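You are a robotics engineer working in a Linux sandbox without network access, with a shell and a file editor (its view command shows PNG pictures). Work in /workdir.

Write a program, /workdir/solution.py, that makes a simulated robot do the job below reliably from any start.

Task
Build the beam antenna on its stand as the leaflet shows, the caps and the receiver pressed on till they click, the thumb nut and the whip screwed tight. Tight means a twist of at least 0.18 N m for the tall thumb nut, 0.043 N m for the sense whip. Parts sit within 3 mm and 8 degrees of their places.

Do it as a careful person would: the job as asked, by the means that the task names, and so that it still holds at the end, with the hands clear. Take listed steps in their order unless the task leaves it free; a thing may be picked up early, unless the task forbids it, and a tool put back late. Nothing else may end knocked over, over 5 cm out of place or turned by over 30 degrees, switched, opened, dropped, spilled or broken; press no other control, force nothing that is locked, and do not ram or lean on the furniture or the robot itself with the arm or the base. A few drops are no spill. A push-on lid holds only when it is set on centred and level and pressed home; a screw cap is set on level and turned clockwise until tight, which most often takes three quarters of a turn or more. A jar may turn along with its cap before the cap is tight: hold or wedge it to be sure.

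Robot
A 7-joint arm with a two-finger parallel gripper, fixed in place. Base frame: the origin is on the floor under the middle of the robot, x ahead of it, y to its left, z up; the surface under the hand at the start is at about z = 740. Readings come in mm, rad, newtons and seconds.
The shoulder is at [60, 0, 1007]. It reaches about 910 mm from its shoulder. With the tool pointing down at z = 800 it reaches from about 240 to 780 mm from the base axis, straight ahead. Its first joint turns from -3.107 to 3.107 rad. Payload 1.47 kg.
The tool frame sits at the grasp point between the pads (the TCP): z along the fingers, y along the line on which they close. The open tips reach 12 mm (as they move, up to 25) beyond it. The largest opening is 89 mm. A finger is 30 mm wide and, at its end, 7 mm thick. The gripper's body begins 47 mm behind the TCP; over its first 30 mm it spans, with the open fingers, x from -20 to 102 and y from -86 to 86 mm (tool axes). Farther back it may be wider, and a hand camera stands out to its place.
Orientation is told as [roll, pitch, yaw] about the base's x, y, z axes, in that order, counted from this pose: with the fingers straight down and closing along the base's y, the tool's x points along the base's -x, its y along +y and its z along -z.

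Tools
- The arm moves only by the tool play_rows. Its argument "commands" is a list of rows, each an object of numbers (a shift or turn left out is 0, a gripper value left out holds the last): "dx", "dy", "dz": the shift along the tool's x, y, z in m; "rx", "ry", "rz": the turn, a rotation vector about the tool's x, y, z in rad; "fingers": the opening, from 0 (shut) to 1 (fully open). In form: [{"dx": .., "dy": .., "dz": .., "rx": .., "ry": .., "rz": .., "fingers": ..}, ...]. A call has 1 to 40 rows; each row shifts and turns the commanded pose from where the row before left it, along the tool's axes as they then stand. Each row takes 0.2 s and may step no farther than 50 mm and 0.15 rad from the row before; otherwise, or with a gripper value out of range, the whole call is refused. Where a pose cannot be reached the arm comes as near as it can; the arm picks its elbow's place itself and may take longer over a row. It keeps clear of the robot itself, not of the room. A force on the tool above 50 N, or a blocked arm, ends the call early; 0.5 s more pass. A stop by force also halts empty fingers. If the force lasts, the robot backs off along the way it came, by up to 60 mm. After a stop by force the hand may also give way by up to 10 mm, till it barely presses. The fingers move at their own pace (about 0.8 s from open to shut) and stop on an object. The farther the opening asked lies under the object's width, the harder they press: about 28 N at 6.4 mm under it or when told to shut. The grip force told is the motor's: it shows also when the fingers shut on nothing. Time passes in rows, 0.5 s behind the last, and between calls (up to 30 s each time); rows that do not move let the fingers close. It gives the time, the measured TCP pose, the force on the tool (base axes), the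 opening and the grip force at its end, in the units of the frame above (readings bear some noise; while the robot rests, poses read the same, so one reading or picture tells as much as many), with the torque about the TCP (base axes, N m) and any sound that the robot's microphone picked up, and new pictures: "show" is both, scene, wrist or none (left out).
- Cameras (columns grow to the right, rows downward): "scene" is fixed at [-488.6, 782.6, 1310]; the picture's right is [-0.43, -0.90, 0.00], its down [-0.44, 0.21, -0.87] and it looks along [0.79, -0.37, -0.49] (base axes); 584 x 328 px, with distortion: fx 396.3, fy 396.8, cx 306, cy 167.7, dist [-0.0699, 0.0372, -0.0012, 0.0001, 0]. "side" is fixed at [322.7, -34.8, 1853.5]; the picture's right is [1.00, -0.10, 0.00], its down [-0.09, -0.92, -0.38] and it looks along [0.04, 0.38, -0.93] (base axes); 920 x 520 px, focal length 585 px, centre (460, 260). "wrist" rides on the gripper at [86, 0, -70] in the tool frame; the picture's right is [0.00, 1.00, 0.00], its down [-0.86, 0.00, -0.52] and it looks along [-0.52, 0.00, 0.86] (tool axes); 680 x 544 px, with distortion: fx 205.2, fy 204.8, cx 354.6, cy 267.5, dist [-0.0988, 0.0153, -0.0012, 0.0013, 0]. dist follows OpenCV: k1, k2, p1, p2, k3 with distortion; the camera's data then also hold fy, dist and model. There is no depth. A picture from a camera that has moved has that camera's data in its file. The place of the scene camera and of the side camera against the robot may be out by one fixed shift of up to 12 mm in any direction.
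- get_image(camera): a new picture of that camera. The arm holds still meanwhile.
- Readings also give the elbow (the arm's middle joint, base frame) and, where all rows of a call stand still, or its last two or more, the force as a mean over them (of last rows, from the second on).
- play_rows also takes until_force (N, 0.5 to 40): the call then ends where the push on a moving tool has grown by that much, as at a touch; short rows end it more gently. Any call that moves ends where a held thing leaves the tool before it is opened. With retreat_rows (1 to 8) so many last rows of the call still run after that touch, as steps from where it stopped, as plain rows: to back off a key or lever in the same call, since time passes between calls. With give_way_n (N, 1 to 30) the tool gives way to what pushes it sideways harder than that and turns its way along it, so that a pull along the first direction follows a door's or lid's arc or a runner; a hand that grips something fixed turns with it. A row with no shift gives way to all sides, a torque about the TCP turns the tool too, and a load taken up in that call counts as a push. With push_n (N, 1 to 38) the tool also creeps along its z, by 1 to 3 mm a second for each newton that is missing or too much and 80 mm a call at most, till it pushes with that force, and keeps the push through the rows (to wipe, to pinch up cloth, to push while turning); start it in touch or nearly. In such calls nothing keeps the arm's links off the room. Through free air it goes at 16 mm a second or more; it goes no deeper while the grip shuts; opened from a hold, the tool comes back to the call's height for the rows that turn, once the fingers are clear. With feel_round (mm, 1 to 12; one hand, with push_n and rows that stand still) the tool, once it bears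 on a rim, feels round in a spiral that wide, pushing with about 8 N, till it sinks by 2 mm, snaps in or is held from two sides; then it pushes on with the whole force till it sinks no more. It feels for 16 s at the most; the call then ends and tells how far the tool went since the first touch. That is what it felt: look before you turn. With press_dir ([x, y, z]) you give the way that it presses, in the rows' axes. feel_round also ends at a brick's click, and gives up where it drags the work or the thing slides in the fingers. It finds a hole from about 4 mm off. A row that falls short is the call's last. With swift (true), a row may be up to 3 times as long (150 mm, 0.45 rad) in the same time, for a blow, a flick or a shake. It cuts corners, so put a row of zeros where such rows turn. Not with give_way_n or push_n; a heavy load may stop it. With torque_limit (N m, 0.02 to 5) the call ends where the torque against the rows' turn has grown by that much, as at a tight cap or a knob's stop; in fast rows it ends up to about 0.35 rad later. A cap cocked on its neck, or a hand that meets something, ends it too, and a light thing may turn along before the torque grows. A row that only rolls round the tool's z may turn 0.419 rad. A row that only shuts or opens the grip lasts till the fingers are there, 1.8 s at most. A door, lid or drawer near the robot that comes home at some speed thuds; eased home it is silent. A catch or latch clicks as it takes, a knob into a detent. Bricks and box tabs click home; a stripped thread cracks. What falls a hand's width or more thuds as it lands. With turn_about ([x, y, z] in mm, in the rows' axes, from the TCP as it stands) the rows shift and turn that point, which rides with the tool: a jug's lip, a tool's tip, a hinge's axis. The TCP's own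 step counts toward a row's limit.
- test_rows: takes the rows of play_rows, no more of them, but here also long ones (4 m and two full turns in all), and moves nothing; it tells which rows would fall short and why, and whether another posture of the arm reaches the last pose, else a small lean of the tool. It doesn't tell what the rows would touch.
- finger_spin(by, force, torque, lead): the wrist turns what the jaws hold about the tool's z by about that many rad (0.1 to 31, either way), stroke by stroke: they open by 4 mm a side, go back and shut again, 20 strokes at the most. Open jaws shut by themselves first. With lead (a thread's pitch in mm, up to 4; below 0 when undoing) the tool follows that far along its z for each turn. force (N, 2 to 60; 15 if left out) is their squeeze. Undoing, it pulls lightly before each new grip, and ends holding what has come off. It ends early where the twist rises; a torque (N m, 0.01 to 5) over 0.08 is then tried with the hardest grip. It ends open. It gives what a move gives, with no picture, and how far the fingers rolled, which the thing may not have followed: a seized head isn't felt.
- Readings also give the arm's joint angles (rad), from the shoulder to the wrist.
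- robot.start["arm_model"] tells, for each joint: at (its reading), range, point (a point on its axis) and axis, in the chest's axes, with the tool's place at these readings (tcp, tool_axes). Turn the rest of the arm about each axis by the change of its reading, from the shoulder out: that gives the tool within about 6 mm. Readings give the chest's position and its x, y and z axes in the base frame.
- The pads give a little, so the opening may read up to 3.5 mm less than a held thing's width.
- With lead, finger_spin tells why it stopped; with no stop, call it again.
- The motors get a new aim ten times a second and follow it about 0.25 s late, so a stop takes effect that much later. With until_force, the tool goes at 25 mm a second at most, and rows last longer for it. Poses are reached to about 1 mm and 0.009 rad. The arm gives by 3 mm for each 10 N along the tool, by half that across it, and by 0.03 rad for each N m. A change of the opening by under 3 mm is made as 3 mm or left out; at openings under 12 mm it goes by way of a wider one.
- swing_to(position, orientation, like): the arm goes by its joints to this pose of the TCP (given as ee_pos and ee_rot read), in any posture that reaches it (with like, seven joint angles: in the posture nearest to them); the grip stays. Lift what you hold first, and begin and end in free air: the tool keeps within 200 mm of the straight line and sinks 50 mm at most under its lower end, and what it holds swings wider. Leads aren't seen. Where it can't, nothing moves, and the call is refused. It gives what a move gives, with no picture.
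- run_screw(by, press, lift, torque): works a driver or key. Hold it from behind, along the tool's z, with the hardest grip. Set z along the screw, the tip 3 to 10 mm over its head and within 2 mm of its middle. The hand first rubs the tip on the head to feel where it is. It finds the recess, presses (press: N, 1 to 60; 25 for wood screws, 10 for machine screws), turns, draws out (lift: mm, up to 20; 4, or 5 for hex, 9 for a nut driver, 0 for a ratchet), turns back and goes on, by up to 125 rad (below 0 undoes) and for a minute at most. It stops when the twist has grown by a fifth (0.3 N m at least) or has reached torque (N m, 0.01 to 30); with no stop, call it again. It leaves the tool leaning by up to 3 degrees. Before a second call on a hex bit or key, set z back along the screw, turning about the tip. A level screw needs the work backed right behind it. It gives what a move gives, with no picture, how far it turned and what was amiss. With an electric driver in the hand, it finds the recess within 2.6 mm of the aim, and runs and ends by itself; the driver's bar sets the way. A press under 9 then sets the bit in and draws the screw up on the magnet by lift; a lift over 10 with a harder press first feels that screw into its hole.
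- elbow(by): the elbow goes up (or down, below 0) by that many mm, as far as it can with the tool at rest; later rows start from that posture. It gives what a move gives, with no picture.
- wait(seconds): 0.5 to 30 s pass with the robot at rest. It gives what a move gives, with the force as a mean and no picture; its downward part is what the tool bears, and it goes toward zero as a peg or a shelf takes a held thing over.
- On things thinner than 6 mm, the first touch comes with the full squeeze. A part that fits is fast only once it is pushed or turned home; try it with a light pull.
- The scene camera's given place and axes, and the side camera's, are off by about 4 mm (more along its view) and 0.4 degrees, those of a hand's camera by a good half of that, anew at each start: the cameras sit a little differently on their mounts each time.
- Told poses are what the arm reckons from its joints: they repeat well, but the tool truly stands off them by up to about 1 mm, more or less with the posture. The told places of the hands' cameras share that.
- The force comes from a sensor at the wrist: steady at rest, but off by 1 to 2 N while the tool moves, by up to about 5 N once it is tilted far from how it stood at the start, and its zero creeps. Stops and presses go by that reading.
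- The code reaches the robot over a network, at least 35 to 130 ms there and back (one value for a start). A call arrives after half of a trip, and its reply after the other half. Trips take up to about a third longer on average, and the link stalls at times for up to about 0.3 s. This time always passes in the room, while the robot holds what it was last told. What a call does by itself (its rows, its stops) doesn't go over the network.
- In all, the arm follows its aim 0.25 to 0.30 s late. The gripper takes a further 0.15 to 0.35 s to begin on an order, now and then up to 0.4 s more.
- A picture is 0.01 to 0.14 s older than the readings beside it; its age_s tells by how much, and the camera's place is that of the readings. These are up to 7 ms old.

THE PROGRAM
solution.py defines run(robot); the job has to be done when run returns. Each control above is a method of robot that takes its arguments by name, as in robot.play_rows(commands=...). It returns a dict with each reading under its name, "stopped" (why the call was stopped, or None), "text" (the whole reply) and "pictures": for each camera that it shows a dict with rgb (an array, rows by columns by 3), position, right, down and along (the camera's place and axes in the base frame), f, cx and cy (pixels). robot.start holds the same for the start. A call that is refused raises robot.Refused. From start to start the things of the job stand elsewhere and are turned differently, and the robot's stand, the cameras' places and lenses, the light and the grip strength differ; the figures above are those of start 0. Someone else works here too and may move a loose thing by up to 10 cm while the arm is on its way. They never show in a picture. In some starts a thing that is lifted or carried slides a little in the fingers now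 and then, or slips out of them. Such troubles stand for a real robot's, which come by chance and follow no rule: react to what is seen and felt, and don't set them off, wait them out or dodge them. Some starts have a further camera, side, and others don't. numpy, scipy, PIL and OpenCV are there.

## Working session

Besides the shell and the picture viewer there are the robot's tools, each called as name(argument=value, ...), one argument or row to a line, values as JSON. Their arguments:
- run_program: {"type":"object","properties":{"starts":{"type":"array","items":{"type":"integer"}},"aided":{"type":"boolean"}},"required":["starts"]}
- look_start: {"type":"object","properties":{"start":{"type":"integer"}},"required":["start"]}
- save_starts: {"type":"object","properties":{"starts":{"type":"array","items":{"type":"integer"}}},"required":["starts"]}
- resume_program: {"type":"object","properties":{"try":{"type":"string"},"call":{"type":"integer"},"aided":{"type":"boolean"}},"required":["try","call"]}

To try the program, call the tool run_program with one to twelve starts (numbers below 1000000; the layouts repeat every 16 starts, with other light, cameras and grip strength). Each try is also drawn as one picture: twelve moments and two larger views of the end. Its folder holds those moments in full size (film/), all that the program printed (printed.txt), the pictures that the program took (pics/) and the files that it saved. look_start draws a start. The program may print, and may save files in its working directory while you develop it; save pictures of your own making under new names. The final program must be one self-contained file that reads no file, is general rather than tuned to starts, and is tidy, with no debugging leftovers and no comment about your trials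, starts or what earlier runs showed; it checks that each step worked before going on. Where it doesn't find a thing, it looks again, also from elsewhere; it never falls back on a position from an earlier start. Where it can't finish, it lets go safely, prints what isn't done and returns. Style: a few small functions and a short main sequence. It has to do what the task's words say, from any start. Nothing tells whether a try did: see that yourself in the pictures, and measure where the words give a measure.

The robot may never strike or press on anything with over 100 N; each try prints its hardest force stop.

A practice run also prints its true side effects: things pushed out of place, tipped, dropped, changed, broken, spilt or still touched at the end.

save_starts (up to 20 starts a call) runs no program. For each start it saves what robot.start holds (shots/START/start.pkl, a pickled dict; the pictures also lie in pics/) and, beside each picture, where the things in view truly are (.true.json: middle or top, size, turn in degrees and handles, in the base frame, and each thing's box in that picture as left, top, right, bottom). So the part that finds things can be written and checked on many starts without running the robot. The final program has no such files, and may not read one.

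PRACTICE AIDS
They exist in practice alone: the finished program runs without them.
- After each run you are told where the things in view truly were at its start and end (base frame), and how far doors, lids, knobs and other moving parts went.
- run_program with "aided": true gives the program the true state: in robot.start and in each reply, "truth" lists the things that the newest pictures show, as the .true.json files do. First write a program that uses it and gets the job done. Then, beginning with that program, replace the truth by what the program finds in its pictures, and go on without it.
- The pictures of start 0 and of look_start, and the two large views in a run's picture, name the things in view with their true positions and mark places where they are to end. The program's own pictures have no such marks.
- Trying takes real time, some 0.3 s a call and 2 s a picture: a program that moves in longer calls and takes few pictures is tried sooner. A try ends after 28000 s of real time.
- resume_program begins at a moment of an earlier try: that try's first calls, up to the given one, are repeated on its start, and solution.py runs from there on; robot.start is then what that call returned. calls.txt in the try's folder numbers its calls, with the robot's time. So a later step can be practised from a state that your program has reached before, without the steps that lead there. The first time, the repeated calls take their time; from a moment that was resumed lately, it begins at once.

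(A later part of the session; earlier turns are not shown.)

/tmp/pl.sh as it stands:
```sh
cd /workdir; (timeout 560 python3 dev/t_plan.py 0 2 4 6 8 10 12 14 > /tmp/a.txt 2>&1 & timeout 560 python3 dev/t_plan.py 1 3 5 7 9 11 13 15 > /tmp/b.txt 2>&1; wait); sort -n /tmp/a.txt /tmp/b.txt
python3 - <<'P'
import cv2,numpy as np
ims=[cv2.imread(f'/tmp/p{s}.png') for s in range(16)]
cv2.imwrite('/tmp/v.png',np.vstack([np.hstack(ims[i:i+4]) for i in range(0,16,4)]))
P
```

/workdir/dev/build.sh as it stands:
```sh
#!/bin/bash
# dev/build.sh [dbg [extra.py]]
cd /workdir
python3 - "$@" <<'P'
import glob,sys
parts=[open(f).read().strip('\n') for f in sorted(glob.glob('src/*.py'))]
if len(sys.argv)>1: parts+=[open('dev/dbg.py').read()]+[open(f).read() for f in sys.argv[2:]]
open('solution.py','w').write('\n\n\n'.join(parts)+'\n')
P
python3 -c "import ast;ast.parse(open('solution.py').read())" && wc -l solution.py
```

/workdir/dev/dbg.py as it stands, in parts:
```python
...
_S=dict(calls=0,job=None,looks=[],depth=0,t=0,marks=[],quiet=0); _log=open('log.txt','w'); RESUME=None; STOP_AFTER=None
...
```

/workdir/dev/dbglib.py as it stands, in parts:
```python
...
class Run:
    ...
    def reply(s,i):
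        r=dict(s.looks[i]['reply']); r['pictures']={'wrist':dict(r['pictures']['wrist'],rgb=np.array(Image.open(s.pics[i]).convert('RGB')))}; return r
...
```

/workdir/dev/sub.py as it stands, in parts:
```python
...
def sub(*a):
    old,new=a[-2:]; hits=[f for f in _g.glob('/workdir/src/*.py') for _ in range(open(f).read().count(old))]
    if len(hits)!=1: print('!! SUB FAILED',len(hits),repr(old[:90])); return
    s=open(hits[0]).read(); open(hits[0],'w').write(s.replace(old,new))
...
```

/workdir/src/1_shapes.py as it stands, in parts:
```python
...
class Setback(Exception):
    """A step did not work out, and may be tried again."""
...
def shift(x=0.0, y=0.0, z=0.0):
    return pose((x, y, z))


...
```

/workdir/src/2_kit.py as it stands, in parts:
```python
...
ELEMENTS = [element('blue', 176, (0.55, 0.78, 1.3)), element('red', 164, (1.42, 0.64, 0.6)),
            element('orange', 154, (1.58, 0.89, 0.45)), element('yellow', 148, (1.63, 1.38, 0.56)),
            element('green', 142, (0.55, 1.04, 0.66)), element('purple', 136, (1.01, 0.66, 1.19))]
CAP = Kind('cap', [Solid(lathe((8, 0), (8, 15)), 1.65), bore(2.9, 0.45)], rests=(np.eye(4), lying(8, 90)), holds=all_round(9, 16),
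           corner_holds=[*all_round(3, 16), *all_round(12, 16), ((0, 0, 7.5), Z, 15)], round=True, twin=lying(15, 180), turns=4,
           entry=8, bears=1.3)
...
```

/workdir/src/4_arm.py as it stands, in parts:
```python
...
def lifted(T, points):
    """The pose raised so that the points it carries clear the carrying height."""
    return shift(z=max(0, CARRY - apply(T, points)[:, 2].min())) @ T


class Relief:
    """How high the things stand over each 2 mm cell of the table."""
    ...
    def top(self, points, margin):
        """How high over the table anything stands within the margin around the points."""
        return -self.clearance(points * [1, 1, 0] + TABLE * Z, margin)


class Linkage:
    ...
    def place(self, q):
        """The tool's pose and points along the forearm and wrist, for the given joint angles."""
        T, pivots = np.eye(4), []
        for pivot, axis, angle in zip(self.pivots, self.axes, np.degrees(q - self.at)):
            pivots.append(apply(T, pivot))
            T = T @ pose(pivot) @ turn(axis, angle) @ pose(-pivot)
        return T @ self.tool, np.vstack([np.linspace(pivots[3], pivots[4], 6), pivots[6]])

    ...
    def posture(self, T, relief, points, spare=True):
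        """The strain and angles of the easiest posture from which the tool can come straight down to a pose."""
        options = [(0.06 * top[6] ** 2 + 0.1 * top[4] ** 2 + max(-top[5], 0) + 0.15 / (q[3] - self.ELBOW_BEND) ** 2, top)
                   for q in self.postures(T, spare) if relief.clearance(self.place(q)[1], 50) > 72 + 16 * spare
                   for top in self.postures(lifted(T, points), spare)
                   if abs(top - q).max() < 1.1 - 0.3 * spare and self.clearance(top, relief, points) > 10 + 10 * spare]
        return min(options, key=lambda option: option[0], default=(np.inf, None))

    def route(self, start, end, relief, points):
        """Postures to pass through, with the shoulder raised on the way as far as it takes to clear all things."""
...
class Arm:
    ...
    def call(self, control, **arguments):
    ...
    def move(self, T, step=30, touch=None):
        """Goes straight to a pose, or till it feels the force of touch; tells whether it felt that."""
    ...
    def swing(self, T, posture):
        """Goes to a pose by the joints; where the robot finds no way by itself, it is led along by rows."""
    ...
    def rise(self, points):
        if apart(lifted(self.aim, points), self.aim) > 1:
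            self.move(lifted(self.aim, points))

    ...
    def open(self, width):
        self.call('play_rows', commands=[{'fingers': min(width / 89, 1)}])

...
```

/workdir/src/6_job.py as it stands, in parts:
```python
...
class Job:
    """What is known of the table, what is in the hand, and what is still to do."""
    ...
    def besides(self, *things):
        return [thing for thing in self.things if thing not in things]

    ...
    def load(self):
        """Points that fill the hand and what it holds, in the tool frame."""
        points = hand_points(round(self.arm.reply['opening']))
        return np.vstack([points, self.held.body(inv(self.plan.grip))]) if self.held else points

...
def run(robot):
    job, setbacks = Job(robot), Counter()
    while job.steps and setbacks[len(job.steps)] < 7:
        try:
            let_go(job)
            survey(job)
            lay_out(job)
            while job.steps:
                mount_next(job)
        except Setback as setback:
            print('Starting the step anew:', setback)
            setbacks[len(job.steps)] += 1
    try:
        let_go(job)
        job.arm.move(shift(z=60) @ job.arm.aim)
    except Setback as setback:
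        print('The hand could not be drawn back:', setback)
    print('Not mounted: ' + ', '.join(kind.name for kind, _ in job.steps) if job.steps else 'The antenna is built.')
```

```bash
cd /workdir; cat src/3_vision*
```

```text
# ---------------------------------------------------------------- seeing

SEEN = 0.25                                 # the least match that counts as seeing a thing
VIVID = 2.5 * np.eye(3) - 0.5               # brings out hues, which shadows leave alone
LOOSE = (20, 20, 0.3, 0.003, 0.003, 1)      # how unsure the place and turn of a thing on the table are


class Camera:
    """What all pictures share: how far the camera sits off its told place, and the table's colour."""

    def __init__(self):
        self.offset, self.table = np.zeros(6), None

    def balance(self, views):
        """Takes the commonest colour in the middle of the arm's reach for the table's."""
        cells = grid((0, 0), 650, 10, TABLE).reshape(-1, 3)
        cells = cells[(abs(norm(cells[:, :2], axis=1) - 530) < 120) & (abs(bearing(cells.T) - 20) < 40)]
        pixels = [(view, view.project(cells)) for view in views]
        self.table = np.median(np.vstack([view.colours(uv[uv[:, 0] > 0, None])[:, 0] for view, uv in pixels
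                                          if uv.max() > 0]), axis=0)
        for view in views:
            view.balance()


class View:
    """A picture of the wrist camera."""

    def __init__(self, camera, reply):
        picture = reply['pictures']['wrist']
        self.camera, self.lens = camera, np.array(picture['dist'])
        axes = Rotation.from_matrix(np.c_[picture['right'], picture['down'], picture['along']]).as_matrix()
        self.told = pose(picture['position'], axes)
        self.focal, self.middle = np.array([picture['f'], picture['fy']]), np.array([picture['cx'], picture['cy']])
        self.opening = reply['opening']
        colours = [0.25 if self.opening > 60 else UNKNOWN] * 2 + [0.25] * 4 + [UNKNOWN] * 3     # the pads mirror near things
        solids = [Solid(b - 1.8 * Z, colour) for b, colour in zip(hand_boxes(self.opening), colours)]
        self.hand = Thing(Kind('hand', solids), tool_pose(reply))
        self.image = picture['rgb'].astype(np.float32)
        if camera.table is not None:
            self.balance()

    def balance(self):
        """Turns the colours into multiples of the table's, whatever the exposure."""
        self.image /= self.camera.table
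        small = cv2.resize(self.image, None, fx=1 / 8, fy=1 / 8, interpolation=cv2.INTER_AREA)
        gain = small.mean(2)
        plain = (np.ptp(small, axis=2) < 0.04 * gain) & (abs(gain - 1) < 0.3)
        self.image /= np.median(gain[plain]) if plain.mean() > 0.05 else 1

    @property
    def T(self):
        return self.told @ pose(self.camera.offset[:3], Rotation.from_rotvec(self.camera.offset[3:]).as_matrix())

    def project(self, points):
        """Pixel places of points; those out of sight come out at -1."""
        c = apply(inv(self.T), points)
        x, y = (c[:, :2] / np.maximum(c[:, 2:], 1e-3)).T
        r, (k1, k2, p1, p2, k3) = x * x + y * y, self.lens
        g = 1 + r * (k1 + r * (k2 + r * k3))
        uv = np.c_[x * g + 2 * p1 * x * y + p2 * (r + 2 * x * x), y * g + p1 * (r + 2 * y * y) + 2 * p2 * x * y]
        uv = uv * self.focal + self.middle
        seen = (r < 3.6) & (uv > 6).all(1) & (uv < np.array(self.image.shape[1::-1]) * [1, 0.78] - 6).all(1)
        return np.where(seen[:, None], uv, -1)

    def colours(self, uv):
        uv = uv.astype(np.float32)
        return cv2.remap(self.image, uv[..., 0], uv[..., 1], cv2.INTER_CUBIC)

    def trace(self, points, things):
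        """The colour expected in the direction of each point, and how far behind the point it lies."""
        eye = self.T[:3, 3]
        distance = norm(points - eye, axis=1)
        rays = (points - eye) / distance[:, None]
        depth, colour = cast([*things, self.hand], eye, rays)
        hits = apply(inv(self.hand.T), eye + depth[:, None] * rays)
        colour[(abs(hits) < (16, self.opening / 2 + 0.5, 30)).all(1)] *= min(self.opening / 48, 1)    # the fingers' shade
        return colour, depth - distance


def edge_points(thing, view):
    """Points every few pixels along the edges of a thing that face the view: places, directions and weights."""
    eye = apply(inv(thing.T), view.T[:3, 3])
    edges, faces = np.vstack([s.edges for s in thing.solids]), np.vstack([s.faces for s in thing.solids])
    facing = np.einsum('ijk,ik->ij', faces, eye - edges[:, 0]) > 0
    sharp = (faces[:, 0] * faces[:, 1]).sum(1) < 0.8
    edges = edges[(facing[:, 0] != facing[:, 1]) | (facing[:, 0] & sharp)]
    along, sight = edges[:, 1] - edges[:, 0], edges.mean(1) - eye
    length = norm(np.cross(along, sight), axis=1) / (sight ** 2).sum(1) * view.focal[0] / 2.5
    counts = np.clip(length.round(), 1, 80).astype(int)
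    share, i = np.concatenate([(np.arange(n) + 0.5) / n for n in counts]), np.repeat(np.arange(len(edges)), counts)
    return apply(thing.T, edges[i, 0] + share[:, None] * along[i]), along[i] @ thing.T[:3, :3].T, (length / counts)[i]


class Outline:
    """The edge points of a thing that a view should show, with the colours on their two sides."""

    def __init__(self, thing, view, others, focus=None):
        points, along, weight = edge_points(thing, view)
        sight = points - view.T[:3, 3]
        across = np.cross(sight, along)
        across *= (norm(sight, axis=1) / view.focal[0] / (norm(across, axis=1) + 1e-9))[:, None]
        keep = (view.project(points + 2 * across)[:, 0] > 0) & (view.project(points - 2 * across)[:, 0] > 0)
        keep &= (weight > 0.05) & (focus is None or norm(points - focus, axis=1) < 90)
        points, along, across, weight = points[keep], along[keep], across[keep], weight[keep]
        colours, behind = view.trace(np.vstack([points, points - across, points + across]), [thing, *others])
        shade = 1 - 0.35 * np.exp(-abs(behind) / 50) * (colours == 1).all(1)
        sides = (colours * shade[:, None]).reshape(3, -1, 3)[1:] @ VIVID
        keep = (behind[:len(points)] > -0.5) & (norm(sides[1] - sides[0], axis=1) > 0.15)
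        self.view, self.points, self.sides, self.weight = view, points[keep], sides[:, keep], weight[keep]
        self.outward = np.round(np.clip(np.diff(behind.reshape(3, -1)[1:, keep], axis=0)[0] / 6, -1, 1))
        self.uv = view.project(self.points)
        slopes = np.dstack([view.project(self.points + 0.01 * axis) - self.uv for axis in (X, Y, Z)]) / 0.01
        normal = np.einsum('ijk,ik->ij', slopes, along[keep])[:, ::-1] * [1, -1]
        self.normal = normal / (norm(normal, axis=1) * np.sign(np.einsum('ij,ijk,ik->i', normal, slopes, across[keep])))[:, None]
        self.slope = np.einsum('ij,ijk->ik', self.normal, slopes)

    def profiles(self, steps):
        return self.view.colours(self.uv[:, None] + np.asarray(steps)[:, None] * self.normal[:, None]) @ VIVID

    def misses(self, reach):
        """How many pixels off each point the real edge lies, and how much that finding is worth."""
        steps = np.arange(-reach - 1.5, reach + 1.6, 0.5)
        change = self.sides[1] - self.sides[0]
        level = np.einsum('ijk,ik->ij', self.profiles(steps), change / norm(change, axis=1)[:, None])
        rise, steps = level[:, 4:] - level[:, :-4], steps[2:-2]
        k = (rise * (1 - 0.4 * (steps / (reach + 0.5)) ** 2))[:, 1:-1].argmax(1) + 1
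        a, b, c = (rise[np.arange(len(k)), k + j] for j in (-1, 0, 1))
        miss = steps[k] + 0.25 * np.clip((a - c) / np.minimum(a - 2 * b + c, -1e-6), -2, 2)
        return miss, self.weight * np.clip(b / 0.3, 0, 1) * (b > 0.12 * norm(change, axis=1)) / (1 + (4 * miss / reach) ** 2)

    def agreement(self):
        """How well the colours beside each point match those expected, from about 0 to 1."""
        real = self.profiles((-1.3, 1.3)).swapaxes(0, 1)
        a, b = real[1] - real[0], self.sides[1] - self.sides[0]
        alike = np.exp(-((real.mean(0) - self.sides.mean(0)) ** 2).sum(1) / 0.5)
        return alike * 2 * (a * b).sum(1) / (a * a + b * b).sum(1)


def outlines(thing, views, others, focus=None):
    others = [other for other in others if other is not thing]
    found = [Outline(thing, view, others, focus) for view in views]
    return [outline for outline in found if len(outline.points) > 4]


def best_views(thing, views, others):
    """The few views that show the most of a thing."""
    shown = sorted(outlines(thing, views, others), key=lambda outline: -outline.weight.sum())
    return [outline.view for outline in shown[:3] if outline.weight.sum() > 0.5 * shown[0].weight.sum()]


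def equations(outline, centre, reach):
    """Normal equations for a small motion of the thing about centre, and for one of the camera on its mount.

    They allow for the thing being a little larger or smaller than its model, and for blur swelling its outline.
    """
    miss, weight = outline.misses(reach)
    eye, g = outline.view.T, outline.slope
    spread = outline.points - outline.points.mean(0)
    J = np.c_[g, np.cross(outline.points - centre, g),
              -g @ eye[:3, :3], -np.cross(outline.points - eye[:3, 3], g) @ eye[:3, :3],
              miss, 0.3 * (spread * g).sum(1) / spread.std(), 0.5 * outline.outward]
    H = J.T @ (J * weight[:, None]) / 0.5
    H = H[:13, :13] - H[:13, 13:] @ inv(H[13:, 13:] + np.eye(2)) @ H[13:, :13]
    return H[:12, :12], H[:12, 12]


def nudge(thing, step, centre):
    thing.T = pose(centre + step[:3], Rotation.from_rotvec(step[3:]).as_matrix()) @ pose(-centre) @ thing.T


def match(thing, views, others, focus=None):
    """How well the views show the thing where it is thought to be, from about 0 to 1."""
    shown = outlines(thing, views, others, focus)
    return sum(o.agreement() @ o.weight for o in shown) / (sum(o.weight.sum() for o in shown) + 2)


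def fit(thing, views, others, doubt=LOOSE, axes=np.eye(3), reaches=(6, 3, 2, 2), focus=None):
    """Moves the thing till its edges lie on those in the views; doubt is told along the given axes."""
    frame = np.kron(np.eye(2), axes)
    prior, moved = frame @ np.diag(np.array(doubt) ** -2.0) @ frame.T, np.zeros(6)
    for reach in reaches:
        centre = thing.middle() if focus is None else focus
        H, g = prior, -prior @ moved
        for outline in outlines(thing, views, others, focus):
            a, b = equations(outline, centre, reach)
            H, g = H + a[:6, :6], g + b[:6]
        step = np.linalg.solve(H, g)
        nudge(thing, step, centre)
        moved += step
    return match(thing, views, others, focus)


def search(thing, views, others):
    """Fits a thing on the table from several starts around its pose, as its shadow may catch a single fit."""
    best = fit(thing, views, others, reaches=(10, 6, 3, 2))
    for angle, spin in zip(range(0, 1620, 135), (0, 0.25, -0.25) * 4):
        if best < 0.65:
            trial = Thing(thing.kind, thing.T)
            nudge(trial, np.r_[5 * turn(Z, angle)[:3, 0], spin * min(25 / thing.radius, 1) * Z], thing.middle())
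            rating = fit(trial, views, others, reaches=(10, 6, 3, 2))
            if rating > best:
                best, thing.T = rating, trial.T
    return best


def support(thing, views, others):
    """Like match, but summed up: each edge that the views bear out adds to it, and each other one takes from it."""
    return sum((o.agreement() - SEEN) @ o.weight for o in outlines(thing, views, others))


def settle(part, views, others, margin=0):
    """Turns a part that has the same outline both ways round, if its marks in the views speak for that."""
    if part.kind.twin is not None:
        twin, others = Thing(part.kind, part.T @ part.kind.twin), [other for other in others if other is not part]
        if support(twin, views, others) > support(part, views, others) + margin:
            part.T = twin.T


def grain(views, T):
    """How clearly the views show lines along the x axis of a pose, close around its origin."""
    cells = apply(T, grid((0, 0), 22, 0.5, 0))
    patches = [view.colours(view.project(cells.reshape(-1, 3)).reshape(*cells.shape[:2], 2)) for view in views]
    return (np.diff(np.median(np.mean(patches, axis=3), axis=2)) ** 2).sum()


def calibrate(views, things=(), reaches=(3, 2, 2, 2)):
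    """Finds how the camera sits on its mount: from the fingers, and from things that several views show."""
    camera, n = views[0].camera, 6 * len(things)
    prior = np.r_[np.tile(LOOSE, len(things)), 4, 4, 4, 0.004, 0.004, 0.004] ** -2.0
    moved = np.r_[np.zeros(n), camera.offset]
    for reach in reaches:
        H, g = np.diag(prior), -prior * moved
        for view in views:
            a, b = equations(Outline(view.hand, view, []), view.hand.T[:3, 3], reach)
            H[n:, n:] += a[6:, 6:] / len(views)
            g[n:] += b[6:] / len(views)
        for k, thing in enumerate(things):
            i = np.r_[6 * k:6 * k + 6, n:n + 6]
            for outline in outlines(thing, [view for view in views if apart(view.T, thing.T) < 500], things):
                a, b = equations(outline, thing.T[:3, 3], reach)
                H[np.ix_(i, i)] += a
                g[i] += b
        step = np.linalg.solve(H, g)
        moved += step
        camera.offset = moved[n:].copy()
        for k, thing in enumerate(things):
            nudge(thing, step[6 * k:6 * k + 6], thing.T[:3, 3].copy())


def likeness(picture, colour):
    """How like a colour each pixel is, from 0 to 1."""
    grey, hue = picture.mean(2), colour - colour.mean()
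    tint = picture - grey[..., None]
    if norm(hue) < 0.1:
        return np.clip(1.5 * (grey - 1) / (colour.mean() - 1) - 0.4, 0, 1) * np.exp(-(norm(tint, axis=2) / 0.2) ** 2)
    share = tint @ hue / norm(hue)
    return np.clip(1.5 * share / norm(hue), 0, 1) * np.exp(40 * (share / (norm(tint, axis=2) + 1e-6) - 1))


def template(thing, radius):
    """A thing's main colour from above, and a kernel that rewards it where it should be and faults it just around."""
    height, colours = from_above([thing], grid((0, 0), radius + 15, 3, TABLE))
    low, shown = height < TABLE + 65, sorted(colours[height > TABLE], key=sum)
    main = shown[int(0.55 * len(shown))]
    body = np.uint8(low & (likeness(colours, main) > 0.5))
    gap = cv2.distanceTransform(1 - body, cv2.DIST_L2, 3)
    rim = low & (gap > np.where(height > TABLE, 0, 1.5)) & (gap < 4.5)
    return main, np.float32(body / body.sum() - rim / rim.sum())


class Map:
    """The views put together into one picture of the table from above, with the known things left out."""

    def __init__(self, views, centre, half, known):
        self.views, self.known, self.cells = views, list(known), grid(centre, half, 3, TABLE + 11)
        points, size, total, weights = self.cells.reshape(-1, 3), self.cells.shape[:2], 1e-3, 1e-3
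        for view in views:
            uv, expected = view.project(points), np.ones(points.shape)
            seen = uv[:, 0] > 0
            expected[seen], behind = view.trace(points[seen], known)
            seen[seen] = behind > 0
            colours, expected = view.colours(uv.reshape(*size, 2)), expected.reshape(*size, 3)
            colours[(expected != 1).any(2) & (norm(colours - expected, axis=2) < 0.25)] = 1
            inside = np.clip(cv2.distanceTransform(np.uint8(seen.reshape(size)), cv2.DIST_L2, 3) / 8, 0, 1) ** 4
            weight = (inside * (400 / norm(self.cells - view.T[:3, 3], axis=2)) ** 5)[..., None]
            total, weights = total + weight * colours, weights + weight
        self.picture = total / weights
        bare = (np.ptp(self.picture, axis=2) < 0.06) & (abs(self.picture.mean(2) - 1) < 0.2) & (weights[..., 0] > 0.01)
        self.on_table = cv2.blur(np.float32(bare), (61, 61)) > 0.2
        self.well_inside = self.cells[cv2.erode(np.uint8(bare), np.ones((31, 31))) > 0]

    def guesses(self, kind, rest, count):
        """The likeliest places for a kind in one way of lying, each with its poses that look alike from above."""
        corners = apply(rest, Thing(kind, rest).corners)
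        low = corners[corners[:, 2] < 65, :2]
        centred, radius = shift(*-(low.min(0) + low.max(0)) / 2, TABLE) @ rest, norm(np.ptp(low, axis=0)) / 2
        angles = np.linspace(0, 180, int(radius / 2.5) + 1, endpoint=False)
        colours, kernels = zip(*[template(Thing(kind, turn(Z, a) @ centred), radius) for a in angles])
        like = likeness(self.picture, colours[0]).astype(np.float32)
        scores = [cv2.filter2D(like, -1, kernel) for kernel in kernels]
        angle, score = angles[np.argmax(scores, axis=0)], np.max(scores, axis=0) * self.on_table
        for _ in range(count):
            v, u = np.unravel_index(score.argmax(), score.shape)
            if score[v, u] > 0.15:
                support = from_above(self.known, self.cells[None, None, v, u])[0].item() - TABLE
                place = shift(*self.cells[v, u, :2], support if support < 17 else 0)
                yield score[v, u], [place @ turn(Z, angle[v, u] + 360 * k / kind.turns) @ shift(slide) @ centred
                                    for k in range(kind.turns) for slide in kind.slides]
            cv2.circle(score, (int(u), int(v)), int(np.clip(radius / 4, 6, 15)), 0, -1)

    def candidates(self, kind, ways, count):
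        """Things of a kind fitted at the likeliest places, each with a rating. From afar a cap is taken to stand."""
        for way, rest in enumerate(ways):
            for score, poses in self.guesses(kind, rest, count):
                things = [Thing(kind, T) for T in poses]
                views = best_views(things[0], self.views, self.known)
                matches = [fit(thing, views, self.known, reaches=(10, 6, 3, 2)) for thing in things]
                yield max(matches) * min(score / 0.5, 1) * (0.65 if kind is CAP and way else 1), things[np.argmax(matches)]

    def find(self, kinds):
        """One thing for each entry of the list, as far as the views bear them out."""
        rated = [entry for kind in dict.fromkeys(kinds) for entry in self.candidates(kind, kind.rests, kinds.count(kind) + 2)]
        wanted, found = list(kinds), []
        for rating, thing in sorted(rated, key=lambda entry: -entry[0]):
            if rating > SEEN and thing.kind in wanted and not any(other.overlaps(thing) for other in self.known + found):
                settle(thing, best_views(thing, self.views, self.known), self.known)
                wanted.remove(thing.kind)
                found.append(thing)
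        return found
```

```bash
cd /workdir; cp -r src bak/src_ctx8_start; cat > dev/stress.py <<'P'
# ---- practice only: lets go of parts on purpose (aided runs) to exercise the recovery
import random as _rd
_travel=Job.travel; _S['drops']=Counter(); _S['rs']=None
def _t(self,T):
    arm=self.arm
    if self.held and 'truth' in arm.robot.start and _sys._getframe(1).f_code.co_name=='carry':
        rs=_S['rs']=_S['rs'] or _rd.Random(int(1000*arm.robot.start['pictures']['wrist']['f']))
        kind=self.held.kind; p=0.13 if kind in ELEMENTS else 0.17 if kind is CAP else 0.33
        key=(len(self.steps),kind.name)
        if _S['drops'][key]<2 and sum(_S['drops'].values())<7 and rs.random()<p:
            _S['drops'][key]+=1; top=lifted(arm.aim,self.load())
            if rs.random()<0.5:
                h=rs.uniform(10,max(top[2,3]-arm.aim[2,3],20)); arm.move(shift(z=h)@arm.aim); how=f'lift {h:.0f}'
            else:
                arm.rise(self.load()); relief=Relief(self.besides(self.held)); end=arm.linkage.posture(T,relief,self.load(),spare=False)[1]
                qs=[np.array(arm.reply['joint angles'])]+arm.linkage.route(np.array(arm.reply['joint angles']),end,relief,self.load())
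                f=rs.uniform(0.1,1)*(len(qs)-1); how=f'swing {f/(len(qs)-1):.2f}'
                for q in qs[1:int(f)+1]+[qs[int(f)]+(f%1)*(qs[int(f)+1]-qs[int(f)])]: arm.swing(arm.linkage.place(q)[0],q)
            arm.open(self.plan.width+6); arm.call('wait',seconds=1.0)
            raise Setback(f'STRESS drop {kind.name} {how}')
    _travel(self,T)
Job.travel=_t
P
python3 - <<'P'
exec(open('/workdir/dev/sub.py').read())
sub("setbacks[len(job.steps)] < 7","setbacks[len(job.steps)] < 10")
P
cat dev/sub.py; bash /tmp/pl.sh 2>&1 | cut -c1-220
```

```text
import glob as _g
def sub(*a):
    old,new=a[-2:]; hits=[f for f in _g.glob('/workdir/src/*.py') for _ in range(open(f).read().count(old))]
    if len(hits)!=1: print('!! SUB FAILED',len(hits),repr(old[:90])); return
    s=open(hits[0]).read(); open(hits[0],'w').write(s.replace(old,new))
def swap(start,end,new):
    "replace the text from start up to (not including) end"
    hits=[f for f in _g.glob('/workdir/src/*.py') for _ in range(open(f).read().count(start))]
    if len(hits)!=1: print('!! SWAP FAILED',len(hits),start); return
    s=open(hits[0]).read(); a=s.index(start); b=s.index(end,a+1) if end else len(s); open(hits[0],'w').write(s[:a]+new+s[b:])
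 0 27+10s *thumb[r656 t8/7 s0 d8.0 w25] *thumb[r543 t23/55 s4 d6.5 w25] *blue[r907 t45/45 s-8 d3.0 w26] *purple[r716 t0/0 s-0 d5.0 w22] *cap[r771 t15/15 s-3 d5.9 w16] *cap[r721 t8/7 s-4 d5.0 w16] *cap[r785 t23/23 s-3 d5.
 1 16+9s *thumb[r445 t38/41 s-4 d5.0 w25] *green[r560 t0/0 s-0 d5.0 w22] *cap[r566 t0/0 s0 d5.0 w16] *cap[r300 t8/7 s4 d5.0 w16] *cap[r795 t15/15 s3 d5.9 w16] *receiver[r710 t0/0 s0 d8.0 w44] *whip[r483 t38/56 s11 d3.0 w
 2 16+9s *thumb[r643 t38/40 s-4 d5.0 w25] *orange[r606 t0/0 s0 d5.0 w22] *cap[r510 t0/0 s-0 d5.0 w16] *cap[r497 t0/0 s0 d5.0 w16] *whip[r730 t0/0 s-0 d3.0 w10] *whip[r502 t30/63 s11 d3.0 w10] | *receiver[r530 t0/0 s0 d8.
 3 24+11s *thumb[r362 t15/63 s8 d8.0 w25] *orange[r572 t0/0 s0 d5.0 w22] *cap[r600 t0/0 s-0 d5.0 w16] *cap[r614 t0/0 s-0 d5.0 w16] *cap[r751 t15/15 s-3 d5.9 w16] *receiver[r608 t0/0 s-0 d8.0 w44] *whip[r529 t30/63 s12 d3
 4 14+7s *thumb[r363 t38/41 s4 d5.0 w25] *blue[r548 t0/0 s-0 d5.0 w22] *cap[r555 t0/0 s-0 d5.0 w16] *cap[r600 t0/0 s-0 d5.0 w16] *receiver[r588 t0/0 s0 d8.0 w44] *whip[r707 t8/8 s-4 d3.0 w10] *whip[r641 t38/55 s11 d3.0 w
 5 15+9s *thumb[r587 t23/56 s4 d6.5 w25] *blue[r578 t0/0 s-0 d5.0 w22] *orange[r829 t30/30 s-8 d3.0 w22] *purple[r533 t0/0 s-0 d5.0 w22] *cap[r596 t0/0 s-0 d5.0 w16] *cap[r795 t15/15 s-3 d5.9 w16] *receiver[r537 t0/0 s8 
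 6 22+10s *thumb[r772 t38/41 s-4 d5.0 w25] *blue[r862 t30/30 s4 d3.0 w26] *green[r640 t0/0 s-0 d5.0 w22] *cap[r575 t0/0 s0 d5.0 w16] *cap[r795 t23/22 s-3 d5.8 w16] *receiver[r682 t45/45 s-0 d8.0 w29] *whip[r696 t30/63 s1
 7 25+10s *thumb[r369 t15/63 s-0 d6.5 w25] *blue[r600 t0/0 s-0 d5.0 w22] *yellow[r849 t30/30 s-8 d3.0 w22] *cap[r547 t0/0 s0 d5.0 w16] *cap[r649 t0/0 s-0 d5.0 w16] *cap[r479 t0/0 s-0 d5.0 w16] *receiver[r686 t45/45 s0 d8
 8 20+9s *thumb[r665 t23/55 s4 d6.5 w25] *red[r536 t0/0 s0 d5.0 w22] *orange[r826 t15/15 s-4 d3.0 w22] *cap[r606 t0/0 s0 d6.5 w16] *cap[r916 t45/45 s-9 d7.1 w16] *cap[r819 t23/22 s-3 d5.8 w16] *receiver[r625 t0/0 s0 d8.0
 9 17+12s *thumb[r508 t38/41 s-4 d5.0 w25] *orange[r850 t30/30 s-4 d3.0 w26] *green[r697 t0/0 s0 d5.0 w22] *cap[r571 t0/0 s0 d6.5 w16] *cap[r481 t0/0 s-0 d5.0 w16] *receiver[r463 t0/0 s0 d8.0 w44] *whip[r445 t38/56 s11 d
10 44+10s *thumb[r765 t15/15 s-0 d6.5 w25] *thumb[r556 t23/55 s4 d6.5 w25] *blue[r584 t0/0 s-0 d5.0 w22] *orange[r772 t8/7 s-4 d5.0 w22] *cap[r703 t0/0 s0 d6.5 w16] *cap[r787 t8/7 s-4 d5.0 w16] *receiver[r749 t8/7 s-0 d8
11 14+9s *thumb[r448 t38/41 s-4 d5.0 w25] *green[r490 t0/0 s0 d5.0 w22] *cap[r555 t0/0 s-0 d5.0 w16] *cap[r451 t0/0 s0 d5.0 w16] *cap[r757 t8/8 s-4 d5.0 w16] *receiver[r715 t8/8 s-0 d8.0 w44] *whip[r513 t30/63 s12 d3.0 w
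12 18+9s *thumb[r468 t30/48 s4 d5.0 w25] *orange[r759 t8/7 s0 d3.0 w22] *green[r615 t0/0 s0 d5.0 w22] *cap[r542 t0/0 s0 d5.0 w16] *cap[r631 t0/0 s-0 d5.0 w16] *whip[r325 t45/48 s-11 d3.0 w10] | green[r522 t0/0 s-4 d5.0 w
13 15+9s *thumb[r591 t23/55 s4 d6.5 w25] *orange[r865 t30/30 s-8 d3.0 w22] *yellow[r511 t0/0 s0 d6.5 w22] *cap[r528 t0/0 s0 d6.5 w16] *cap[r775 t8/8 s-4 d5.0 w16] *receiver[r679 t8/7 s-0 d8.0 w44] *whip[r574 t30/63 s11 d
14 16+6s *thumb[r585 t38/41 s-4 d5.0 w25] *yellow[r538 t0/0 s-0 d5.0 w22] *green[r781 t15/15 s-4 d3.0 w22] *cap[r578 t0/0 s0 d5.0 w16] *cap[r765 t8/7 s-4 d5.0 w16] *receiver[r696 t0/0 s0 d8.0 w44] *whip[r580 t38/55 s12 d
15 16+9s *thumb[r640 t45/33 s-8 d6.5 w25] *orange[r833 t23/22 s-8 d3.0 w22] *green[r844 t30/30 s-11 d3.0 w6] *purple[r626 t0/0 s0 d5.0 w22] *cap[r500 t0/0 s0 d5.0 w16] *cap[r591 t0/0 s-0 d5.0 w16] *receiver[r667 t0/0 s0 
```

```bash
cd /workdir; sort -n /tmp/a.txt /tmp/b.txt | grep -i -E "fail|error|setback|no way|Trace" | cut -c1-200; sort -n /tmp/a.txt /tmp/b.txt | awk '{print $1, $(NF-3), $(NF-2), $(NF-1), $NF}'; dev/build.sh dbg dev/stress.py
```

```text
0 s0 d8.0 w32] sq[2]
1 s-4 d6.5 w44] sq[2]
2 s-4 d6.5 w44] sq[3]
3 s-4 d6.5 w44] sq[3]
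4 s-4 d6.5 w44] sq[2]
5 s-4 d6.5 w44] sq[2]
6 s0 d8.0 w32] sq[4]
7 s-0 d8.0 w32] sq[2]
8 s-4 d6.5 w44] sq[3]
9 s-4 d6.5 w44] sq[3]
10 s0 d8.0 w32] sq[4]
11 s-4 d6.5 w44] sq[2]
12 s-4 d6.5 w44] sq[3]
13 s-4 d6.5 w44] sq[2]
14 s-4 d6.5 w44] sq[2]
15 s-4 d6.5 w44] sq[3]
1493 solution.py
```

run_program(
  starts=[20,21,25,28,32,33,34,35,38,39,42,47],
  aided=true,
)

```text
start 20: the program ran to its end; ended at 1916 s after 885 calls; force stops 0; side effects: none; picture: runs/040_start20/film.png
truly, at the start (base frame, mm): antenna boom middle [393.0, 53.0, 759.0], turned 95.0 degrees; blue antenna element middle [533.0, -124.0, 747.0], turned 142.0 degrees; red antenna element middle [301.0, -432.0, 747.0], turned 26.0 degrees; orange antenna element middle [699.0, -268.0, 747.0], turned -80.0 degrees; yellow antenna element middle [435.0, -320.0, 747.0], turned -15.0 degrees; green antenna element middle [526.0, -340.0, 747.0], turned 16.0 degrees; purple antenna element middle [321.0, -121.0, 747.0], turned -7.0 degrees; tall thumb nut middle [325.0, 157.0, 751.0], turned -63.0 degrees; push cap middle [294.0, 495.0, 747.0], turned -42.0 degrees; push cap middle [317.0, -8.0, 747.0], turned -73.0 degrees; push cap middle [522.0, 184.0, 747.0], turned -22.0 degrees; push cap middle [441.0, 311.0, 747.0], turned -2.0 degrees; push cap middle [569.0, 188.0, 747.0], turned 37.0 degrees; push cap middle [294.0, 315.0, 747.0], turned 172.0 degrees; signal receiver middle [510.0, 275.0, 756.0], turned -123.0 degrees; sense whip middle [508.0, 529.0, 747.0], turned 40.0 degrees
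truly, at the end (base frame, mm): antenna boom middle [523.0, 56.0, 809.0], turned -90.0 degrees; blue antenna element middle [523.0, 190.0, 813.0], turned -90.0 degrees; red antenna element middle [523.0, 137.0, 813.0], turned 90.0 degrees; orange antenna element middle [523.0, 84.0, 813.0], turned 90.0 degrees; yellow antenna element middle [523.0, -4.0, 813.0], turned 90.0 degrees; green antenna element middle [523.0, -70.0, 813.0], turned 90.0 degrees; purple antenna element middle [523.0, -136.0, 813.0], turned 90.0 degrees; tall thumb nut middle [523.0, 40.0, 823.0], turned -41.0 degrees; push cap middle [523.0, -136.0, 828.0], turned -83.0 degrees; push cap middle [523.0, 137.0, 828.0], turned -64.0 degrees; push cap middle [523.0, -4.0, 828.0], turned 86.0 degrees; push cap middle [523.0, 190.0, 828.0], turned 21.0 degrees; push cap middle [523.0, -70.0, 828.0], turned 33.0 degrees; push cap middle [523.0, 84.0, 828.0], turned 142.0 degrees; signal receiver middle [523.0, 244.0, 831.0], turned -90.0 degrees; sense whip middle [523.0, 253.0, 875.0], turned 160.0 degrees
Starting the step anew: [call 61 carry step 0] STRESS drop cap lift 45
Starting the step anew: [call 138 carry step 0] STRESS drop receiver swing 0.88
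Starting the step anew: [call 198 carry step 0] STRESS drop whip lift 56
Starting the step anew: [call 245 carry step 0] STRESS drop whip lift 82
Starting the step anew: [call 325 grasp step 1] the fingers missed the thumb nut
Starting the step anew: [call 365 carry step 1] STRESS drop thumb nut swing 0.95
Starting the step anew: [call 448 carry step 2] STRESS drop blue element lift 46
Starting the step anew: [call 528 carry step 4] STRESS drop orange element swing 0.77
The antenna is built.
calls 885 looks 180 sim 1916s real 3873s cpu 363s

start 21: the program ran to its end; ended at 2098 s after 794 calls; force stops 0; side effects: none; picture: runs/040_start21/film.png
truly, at the start (base frame, mm): antenna boom middle [347.0, -30.0, 759.0], turned 80.0 degrees; blue antenna element middle [544.0, -191.0, 747.0], turned -92.0 degrees; red antenna element middle [309.0, -390.0, 747.0], turned 24.0 degrees; orange antenna element middle [804.0, -197.0, 747.0], turned 132.0 degrees; yellow antenna element middle [417.0, -391.0, 747.0], turned 167.0 degrees; green antenna element middle [627.0, -350.0, 747.0], turned -176.0 degrees; purple antenna element middle [521.0, -106.0, 747.0], turned 53.0 degrees; tall thumb nut middle [369.0, 472.0, 751.0], turned -85.0 degrees; push cap middle [345.0, 553.0, 747.0], turned -115.0 degrees; push cap middle [402.0, 356.0, 747.0], turned 130.0 degrees; push cap middle [557.0, 209.0, 747.0], turned 24.0 degrees; push cap middle [556.0, 287.0, 747.0], turned 101.0 degrees; push cap middle [620.0, 374.0, 747.0], turned -169.0 degrees; push cap middle [643.0, 466.0, 747.0], turned 177.0 degrees; signal receiver middle [429.0, 297.0, 758.0], turned -39.0 degrees; sense whip middle [550.0, 479.0, 747.0], turned -167.0 degrees
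truly, at the end (base frame, mm): antenna boom middle [523.0, 55.0, 809.0], turned -90.0 degrees; blue antenna element middle [525.0, 189.0, 813.0], turned -90.0 degrees; red antenna element middle [524.0, 136.0, 813.0], turned 90.0 degrees; orange antenna element middle [519.0, -23.0, 813.0], turned -110.0 degrees; yellow antenna element middle [417.0, -391.0, 747.0], turned 167.0 degrees; green antenna element middle [627.0, -350.0, 747.0], turned -176.0 degrees; purple antenna element middle [610.0, -143.0, 747.0], turned 150.0 degrees; tall thumb nut middle [523.0, 40.0, 823.0], turned 39.0 degrees; push cap middle [345.0, 553.0, 747.0], turned -115.0 degrees; push cap middle [402.0, 356.0, 747.0], turned 130.0 degrees; push cap middle [359.0, 309.0, 747.0], turned 35.0 degrees; push cap middle [556.0, 287.0, 747.0], turned 101.0 degrees; push cap middle [620.0, 374.0, 747.0], turned -169.0 degrees; push cap middle [403.0, 443.0, 747.0], turned -150.0 degrees; signal receiver middle [433.0, 327.0, 760.0], turned -31.0 degrees; sense whip middle [302.0, 488.0, 769.0], turned -91.0 degrees
Starting the step anew: [call 63 carry step 0] STRESS drop orange element lift 44
Starting the step anew: [call 141 carry step 0] STRESS drop cap swing 0.88
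Starting the step anew: [call 202 carry step 0] STRESS drop receiver lift 56
Starting the step anew: [call 249 carry step 0] STRESS drop receiver lift 82
Starting the step anew: [call 320 carry step 0] STRESS drop whip swing 0.95
Starting the step anew: [call 425 carry step 2] STRESS drop blue element lift 46
Starting the step anew: [call 512 carry step 4] STRESS drop orange element swing 0.77
Starting the step anew: [call 544 mount_next step 4] the orange element is not to be seen
Starting the step anew: [call 575 mount_next step 4] the orange element is not to be seen
Starting the step anew: [call 606 mount_next step 4] the orange element is not to be seen
Starting the step anew: [call 637 mount_next step 4] the orange element is not to be seen
Starting the step anew: [call 668 mount_next step 4] the orange element is not to be seen
Starting the step anew: [call 699 mount_next step 4] the orange element is not to be seen
Starting the step anew: [call 730 mount_next step 4] the orange element is not to be seen
Starting the step anew: [call 762 mount_next step 4] the orange element is not to be seen
Starting the step anew: [call 793 mount_next step 4] the orange element is not to be seen
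Not mounted: orange element, yellow element, green element, purple element, cap, cap, cap, cap, cap, cap, receiver, whip
calls 794 looks 249 sim 2098s real 4286s cpu 675s

start 25: the program ran to its end; ended at 1514 s after 661 calls; force stops 0; side effects: none; picture: runs/040_start25/film.png
truly, at the start (base frame, mm): antenna boom middle [303.0, 205.0, 759.0], turned 145.0 degrees; blue antenna element middle [716.0, 45.0, 747.0], turned 53.0 degrees; red antenna element middle [549.0, -65.0, 747.0], turned 45.0 degrees; orange antenna element middle [831.0, 171.0, 747.0], turned -174.0 degrees; yellow antenna element middle [683.0, 3.0, 747.0], turned 47.0 degrees; green antenna element middle [649.0, 253.0, 747.0], turned -10.0 degrees; purple antenna element middle [626.0, -56.0, 747.0], turned 45.0 degrees; tall thumb nut middle [143.0, 487.0, 751.0], turned 163.0 degrees; push cap middle [60.0, 542.0, 747.0], turned 130.0 degrees; push cap middle [114.0, 415.0, 747.0], turned 114.0 degrees; push cap middle [45.0, 621.0, 747.0], turned 29.0 degrees; push cap middle [398.0, 410.0, 747.0], turned 31.0 degrees; push cap middle [326.0, 353.0, 747.0], turned 153.0 degrees; push cap middle [357.0, 594.0, 747.0], turned 37.0 degrees; signal receiver middle [45.0, 476.0, 756.0], turned 173.0 degrees; sense whip middle [213.0, 420.0, 747.0], turned 89.0 degrees
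truly, at the end (base frame, mm): antenna boom middle [471.0, 339.0, 809.0], turned -45.0 degrees; blue antenna element middle [716.0, 45.0, 747.0], turned 53.0 degrees; red antenna element middle [549.0, -65.0, 747.0], turned 45.0 degrees; orange antenna element middle [496.0, 172.0, 747.0], turned -120.0 degrees; yellow antenna element middle [683.0, 3.0, 747.0], turned 47.0 degrees; green antenna element middle [678.0, 249.0, 747.0], turned -9.0 degrees; purple antenna element middle [626.0, -56.0, 747.0], turned 45.0 degrees; tall thumb nut middle [469.0, 341.0, 823.0], turned -85.0 degrees; push cap middle [60.0, 542.0, 747.0], turned 130.0 degrees; push cap middle [114.0, 415.0, 747.0], turned 114.0 degrees; push cap middle [45.0, 621.0, 747.0], turned 29.0 degrees; push cap middle [548.0, 58.0, 747.0], turned 76.0 degrees; push cap middle [255.0, 334.0, 747.0], turned -158.0 degrees; push cap middle [357.0, 594.0, 747.0], turned 37.0 degrees; signal receiver middle [127.0, 498.0, 756.0], turned -120.0 degrees; sense whip middle [132.0, 577.0, 769.0], turned 75.0 degrees
Starting the step anew: [call 45 grasp step 0] the fingers missed the orange element
Starting the step anew: [call 104 carry step 0] STRESS drop green element lift 44
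Starting the step anew: [call 181 carry step 0] STRESS drop receiver swing 0.88
Starting the step anew: [call 243 carry step 0] STRESS drop whip lift 56
Starting the step anew: [call 289 carry step 0] STRESS drop whip lift 82
Starting the step anew: [call 373 carry step 1] STRESS drop thumb nut swing 0.95
Starting the step anew: [call 420 mount_next step 1] the thumb nut is not to be seen
Starting the step anew: [call 465 mount_next step 1] the thumb nut is not to be seen
Starting the step anew: [call 490 mount_next step 1] the thumb nut is not to be seen
Starting the step anew: [call 515 mount_next step 1] the thumb nut is not to be seen
Starting the step anew: [call 544 mount_next step 1] the thumb nut is not to be seen
Starting the step anew: [call 581 mount_next step 1] the thumb nut is not to be seen
Starting the step anew: [call 606 mount_next step 1] the thumb nut is not to be seen
Starting the step anew: [call 631 mount_next step 1] the thumb nut is not to be seen
Starting the step anew: [call 660 mount_next step 1] the thumb nut is not to be seen
Not mounted: thumb nut, blue element, red element, orange element, yellow element, green element, purple element, cap, cap, cap, cap, cap, cap, receiver, whip
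calls 661 looks 219 sim 1514s real 3349s cpu 485s

start 28: the program ran to its end; ended at 2225 s after 904 calls; force stops 0; side effects: ya cap on the floor; ya whip on the floor; picture: runs/040_start28/film.png
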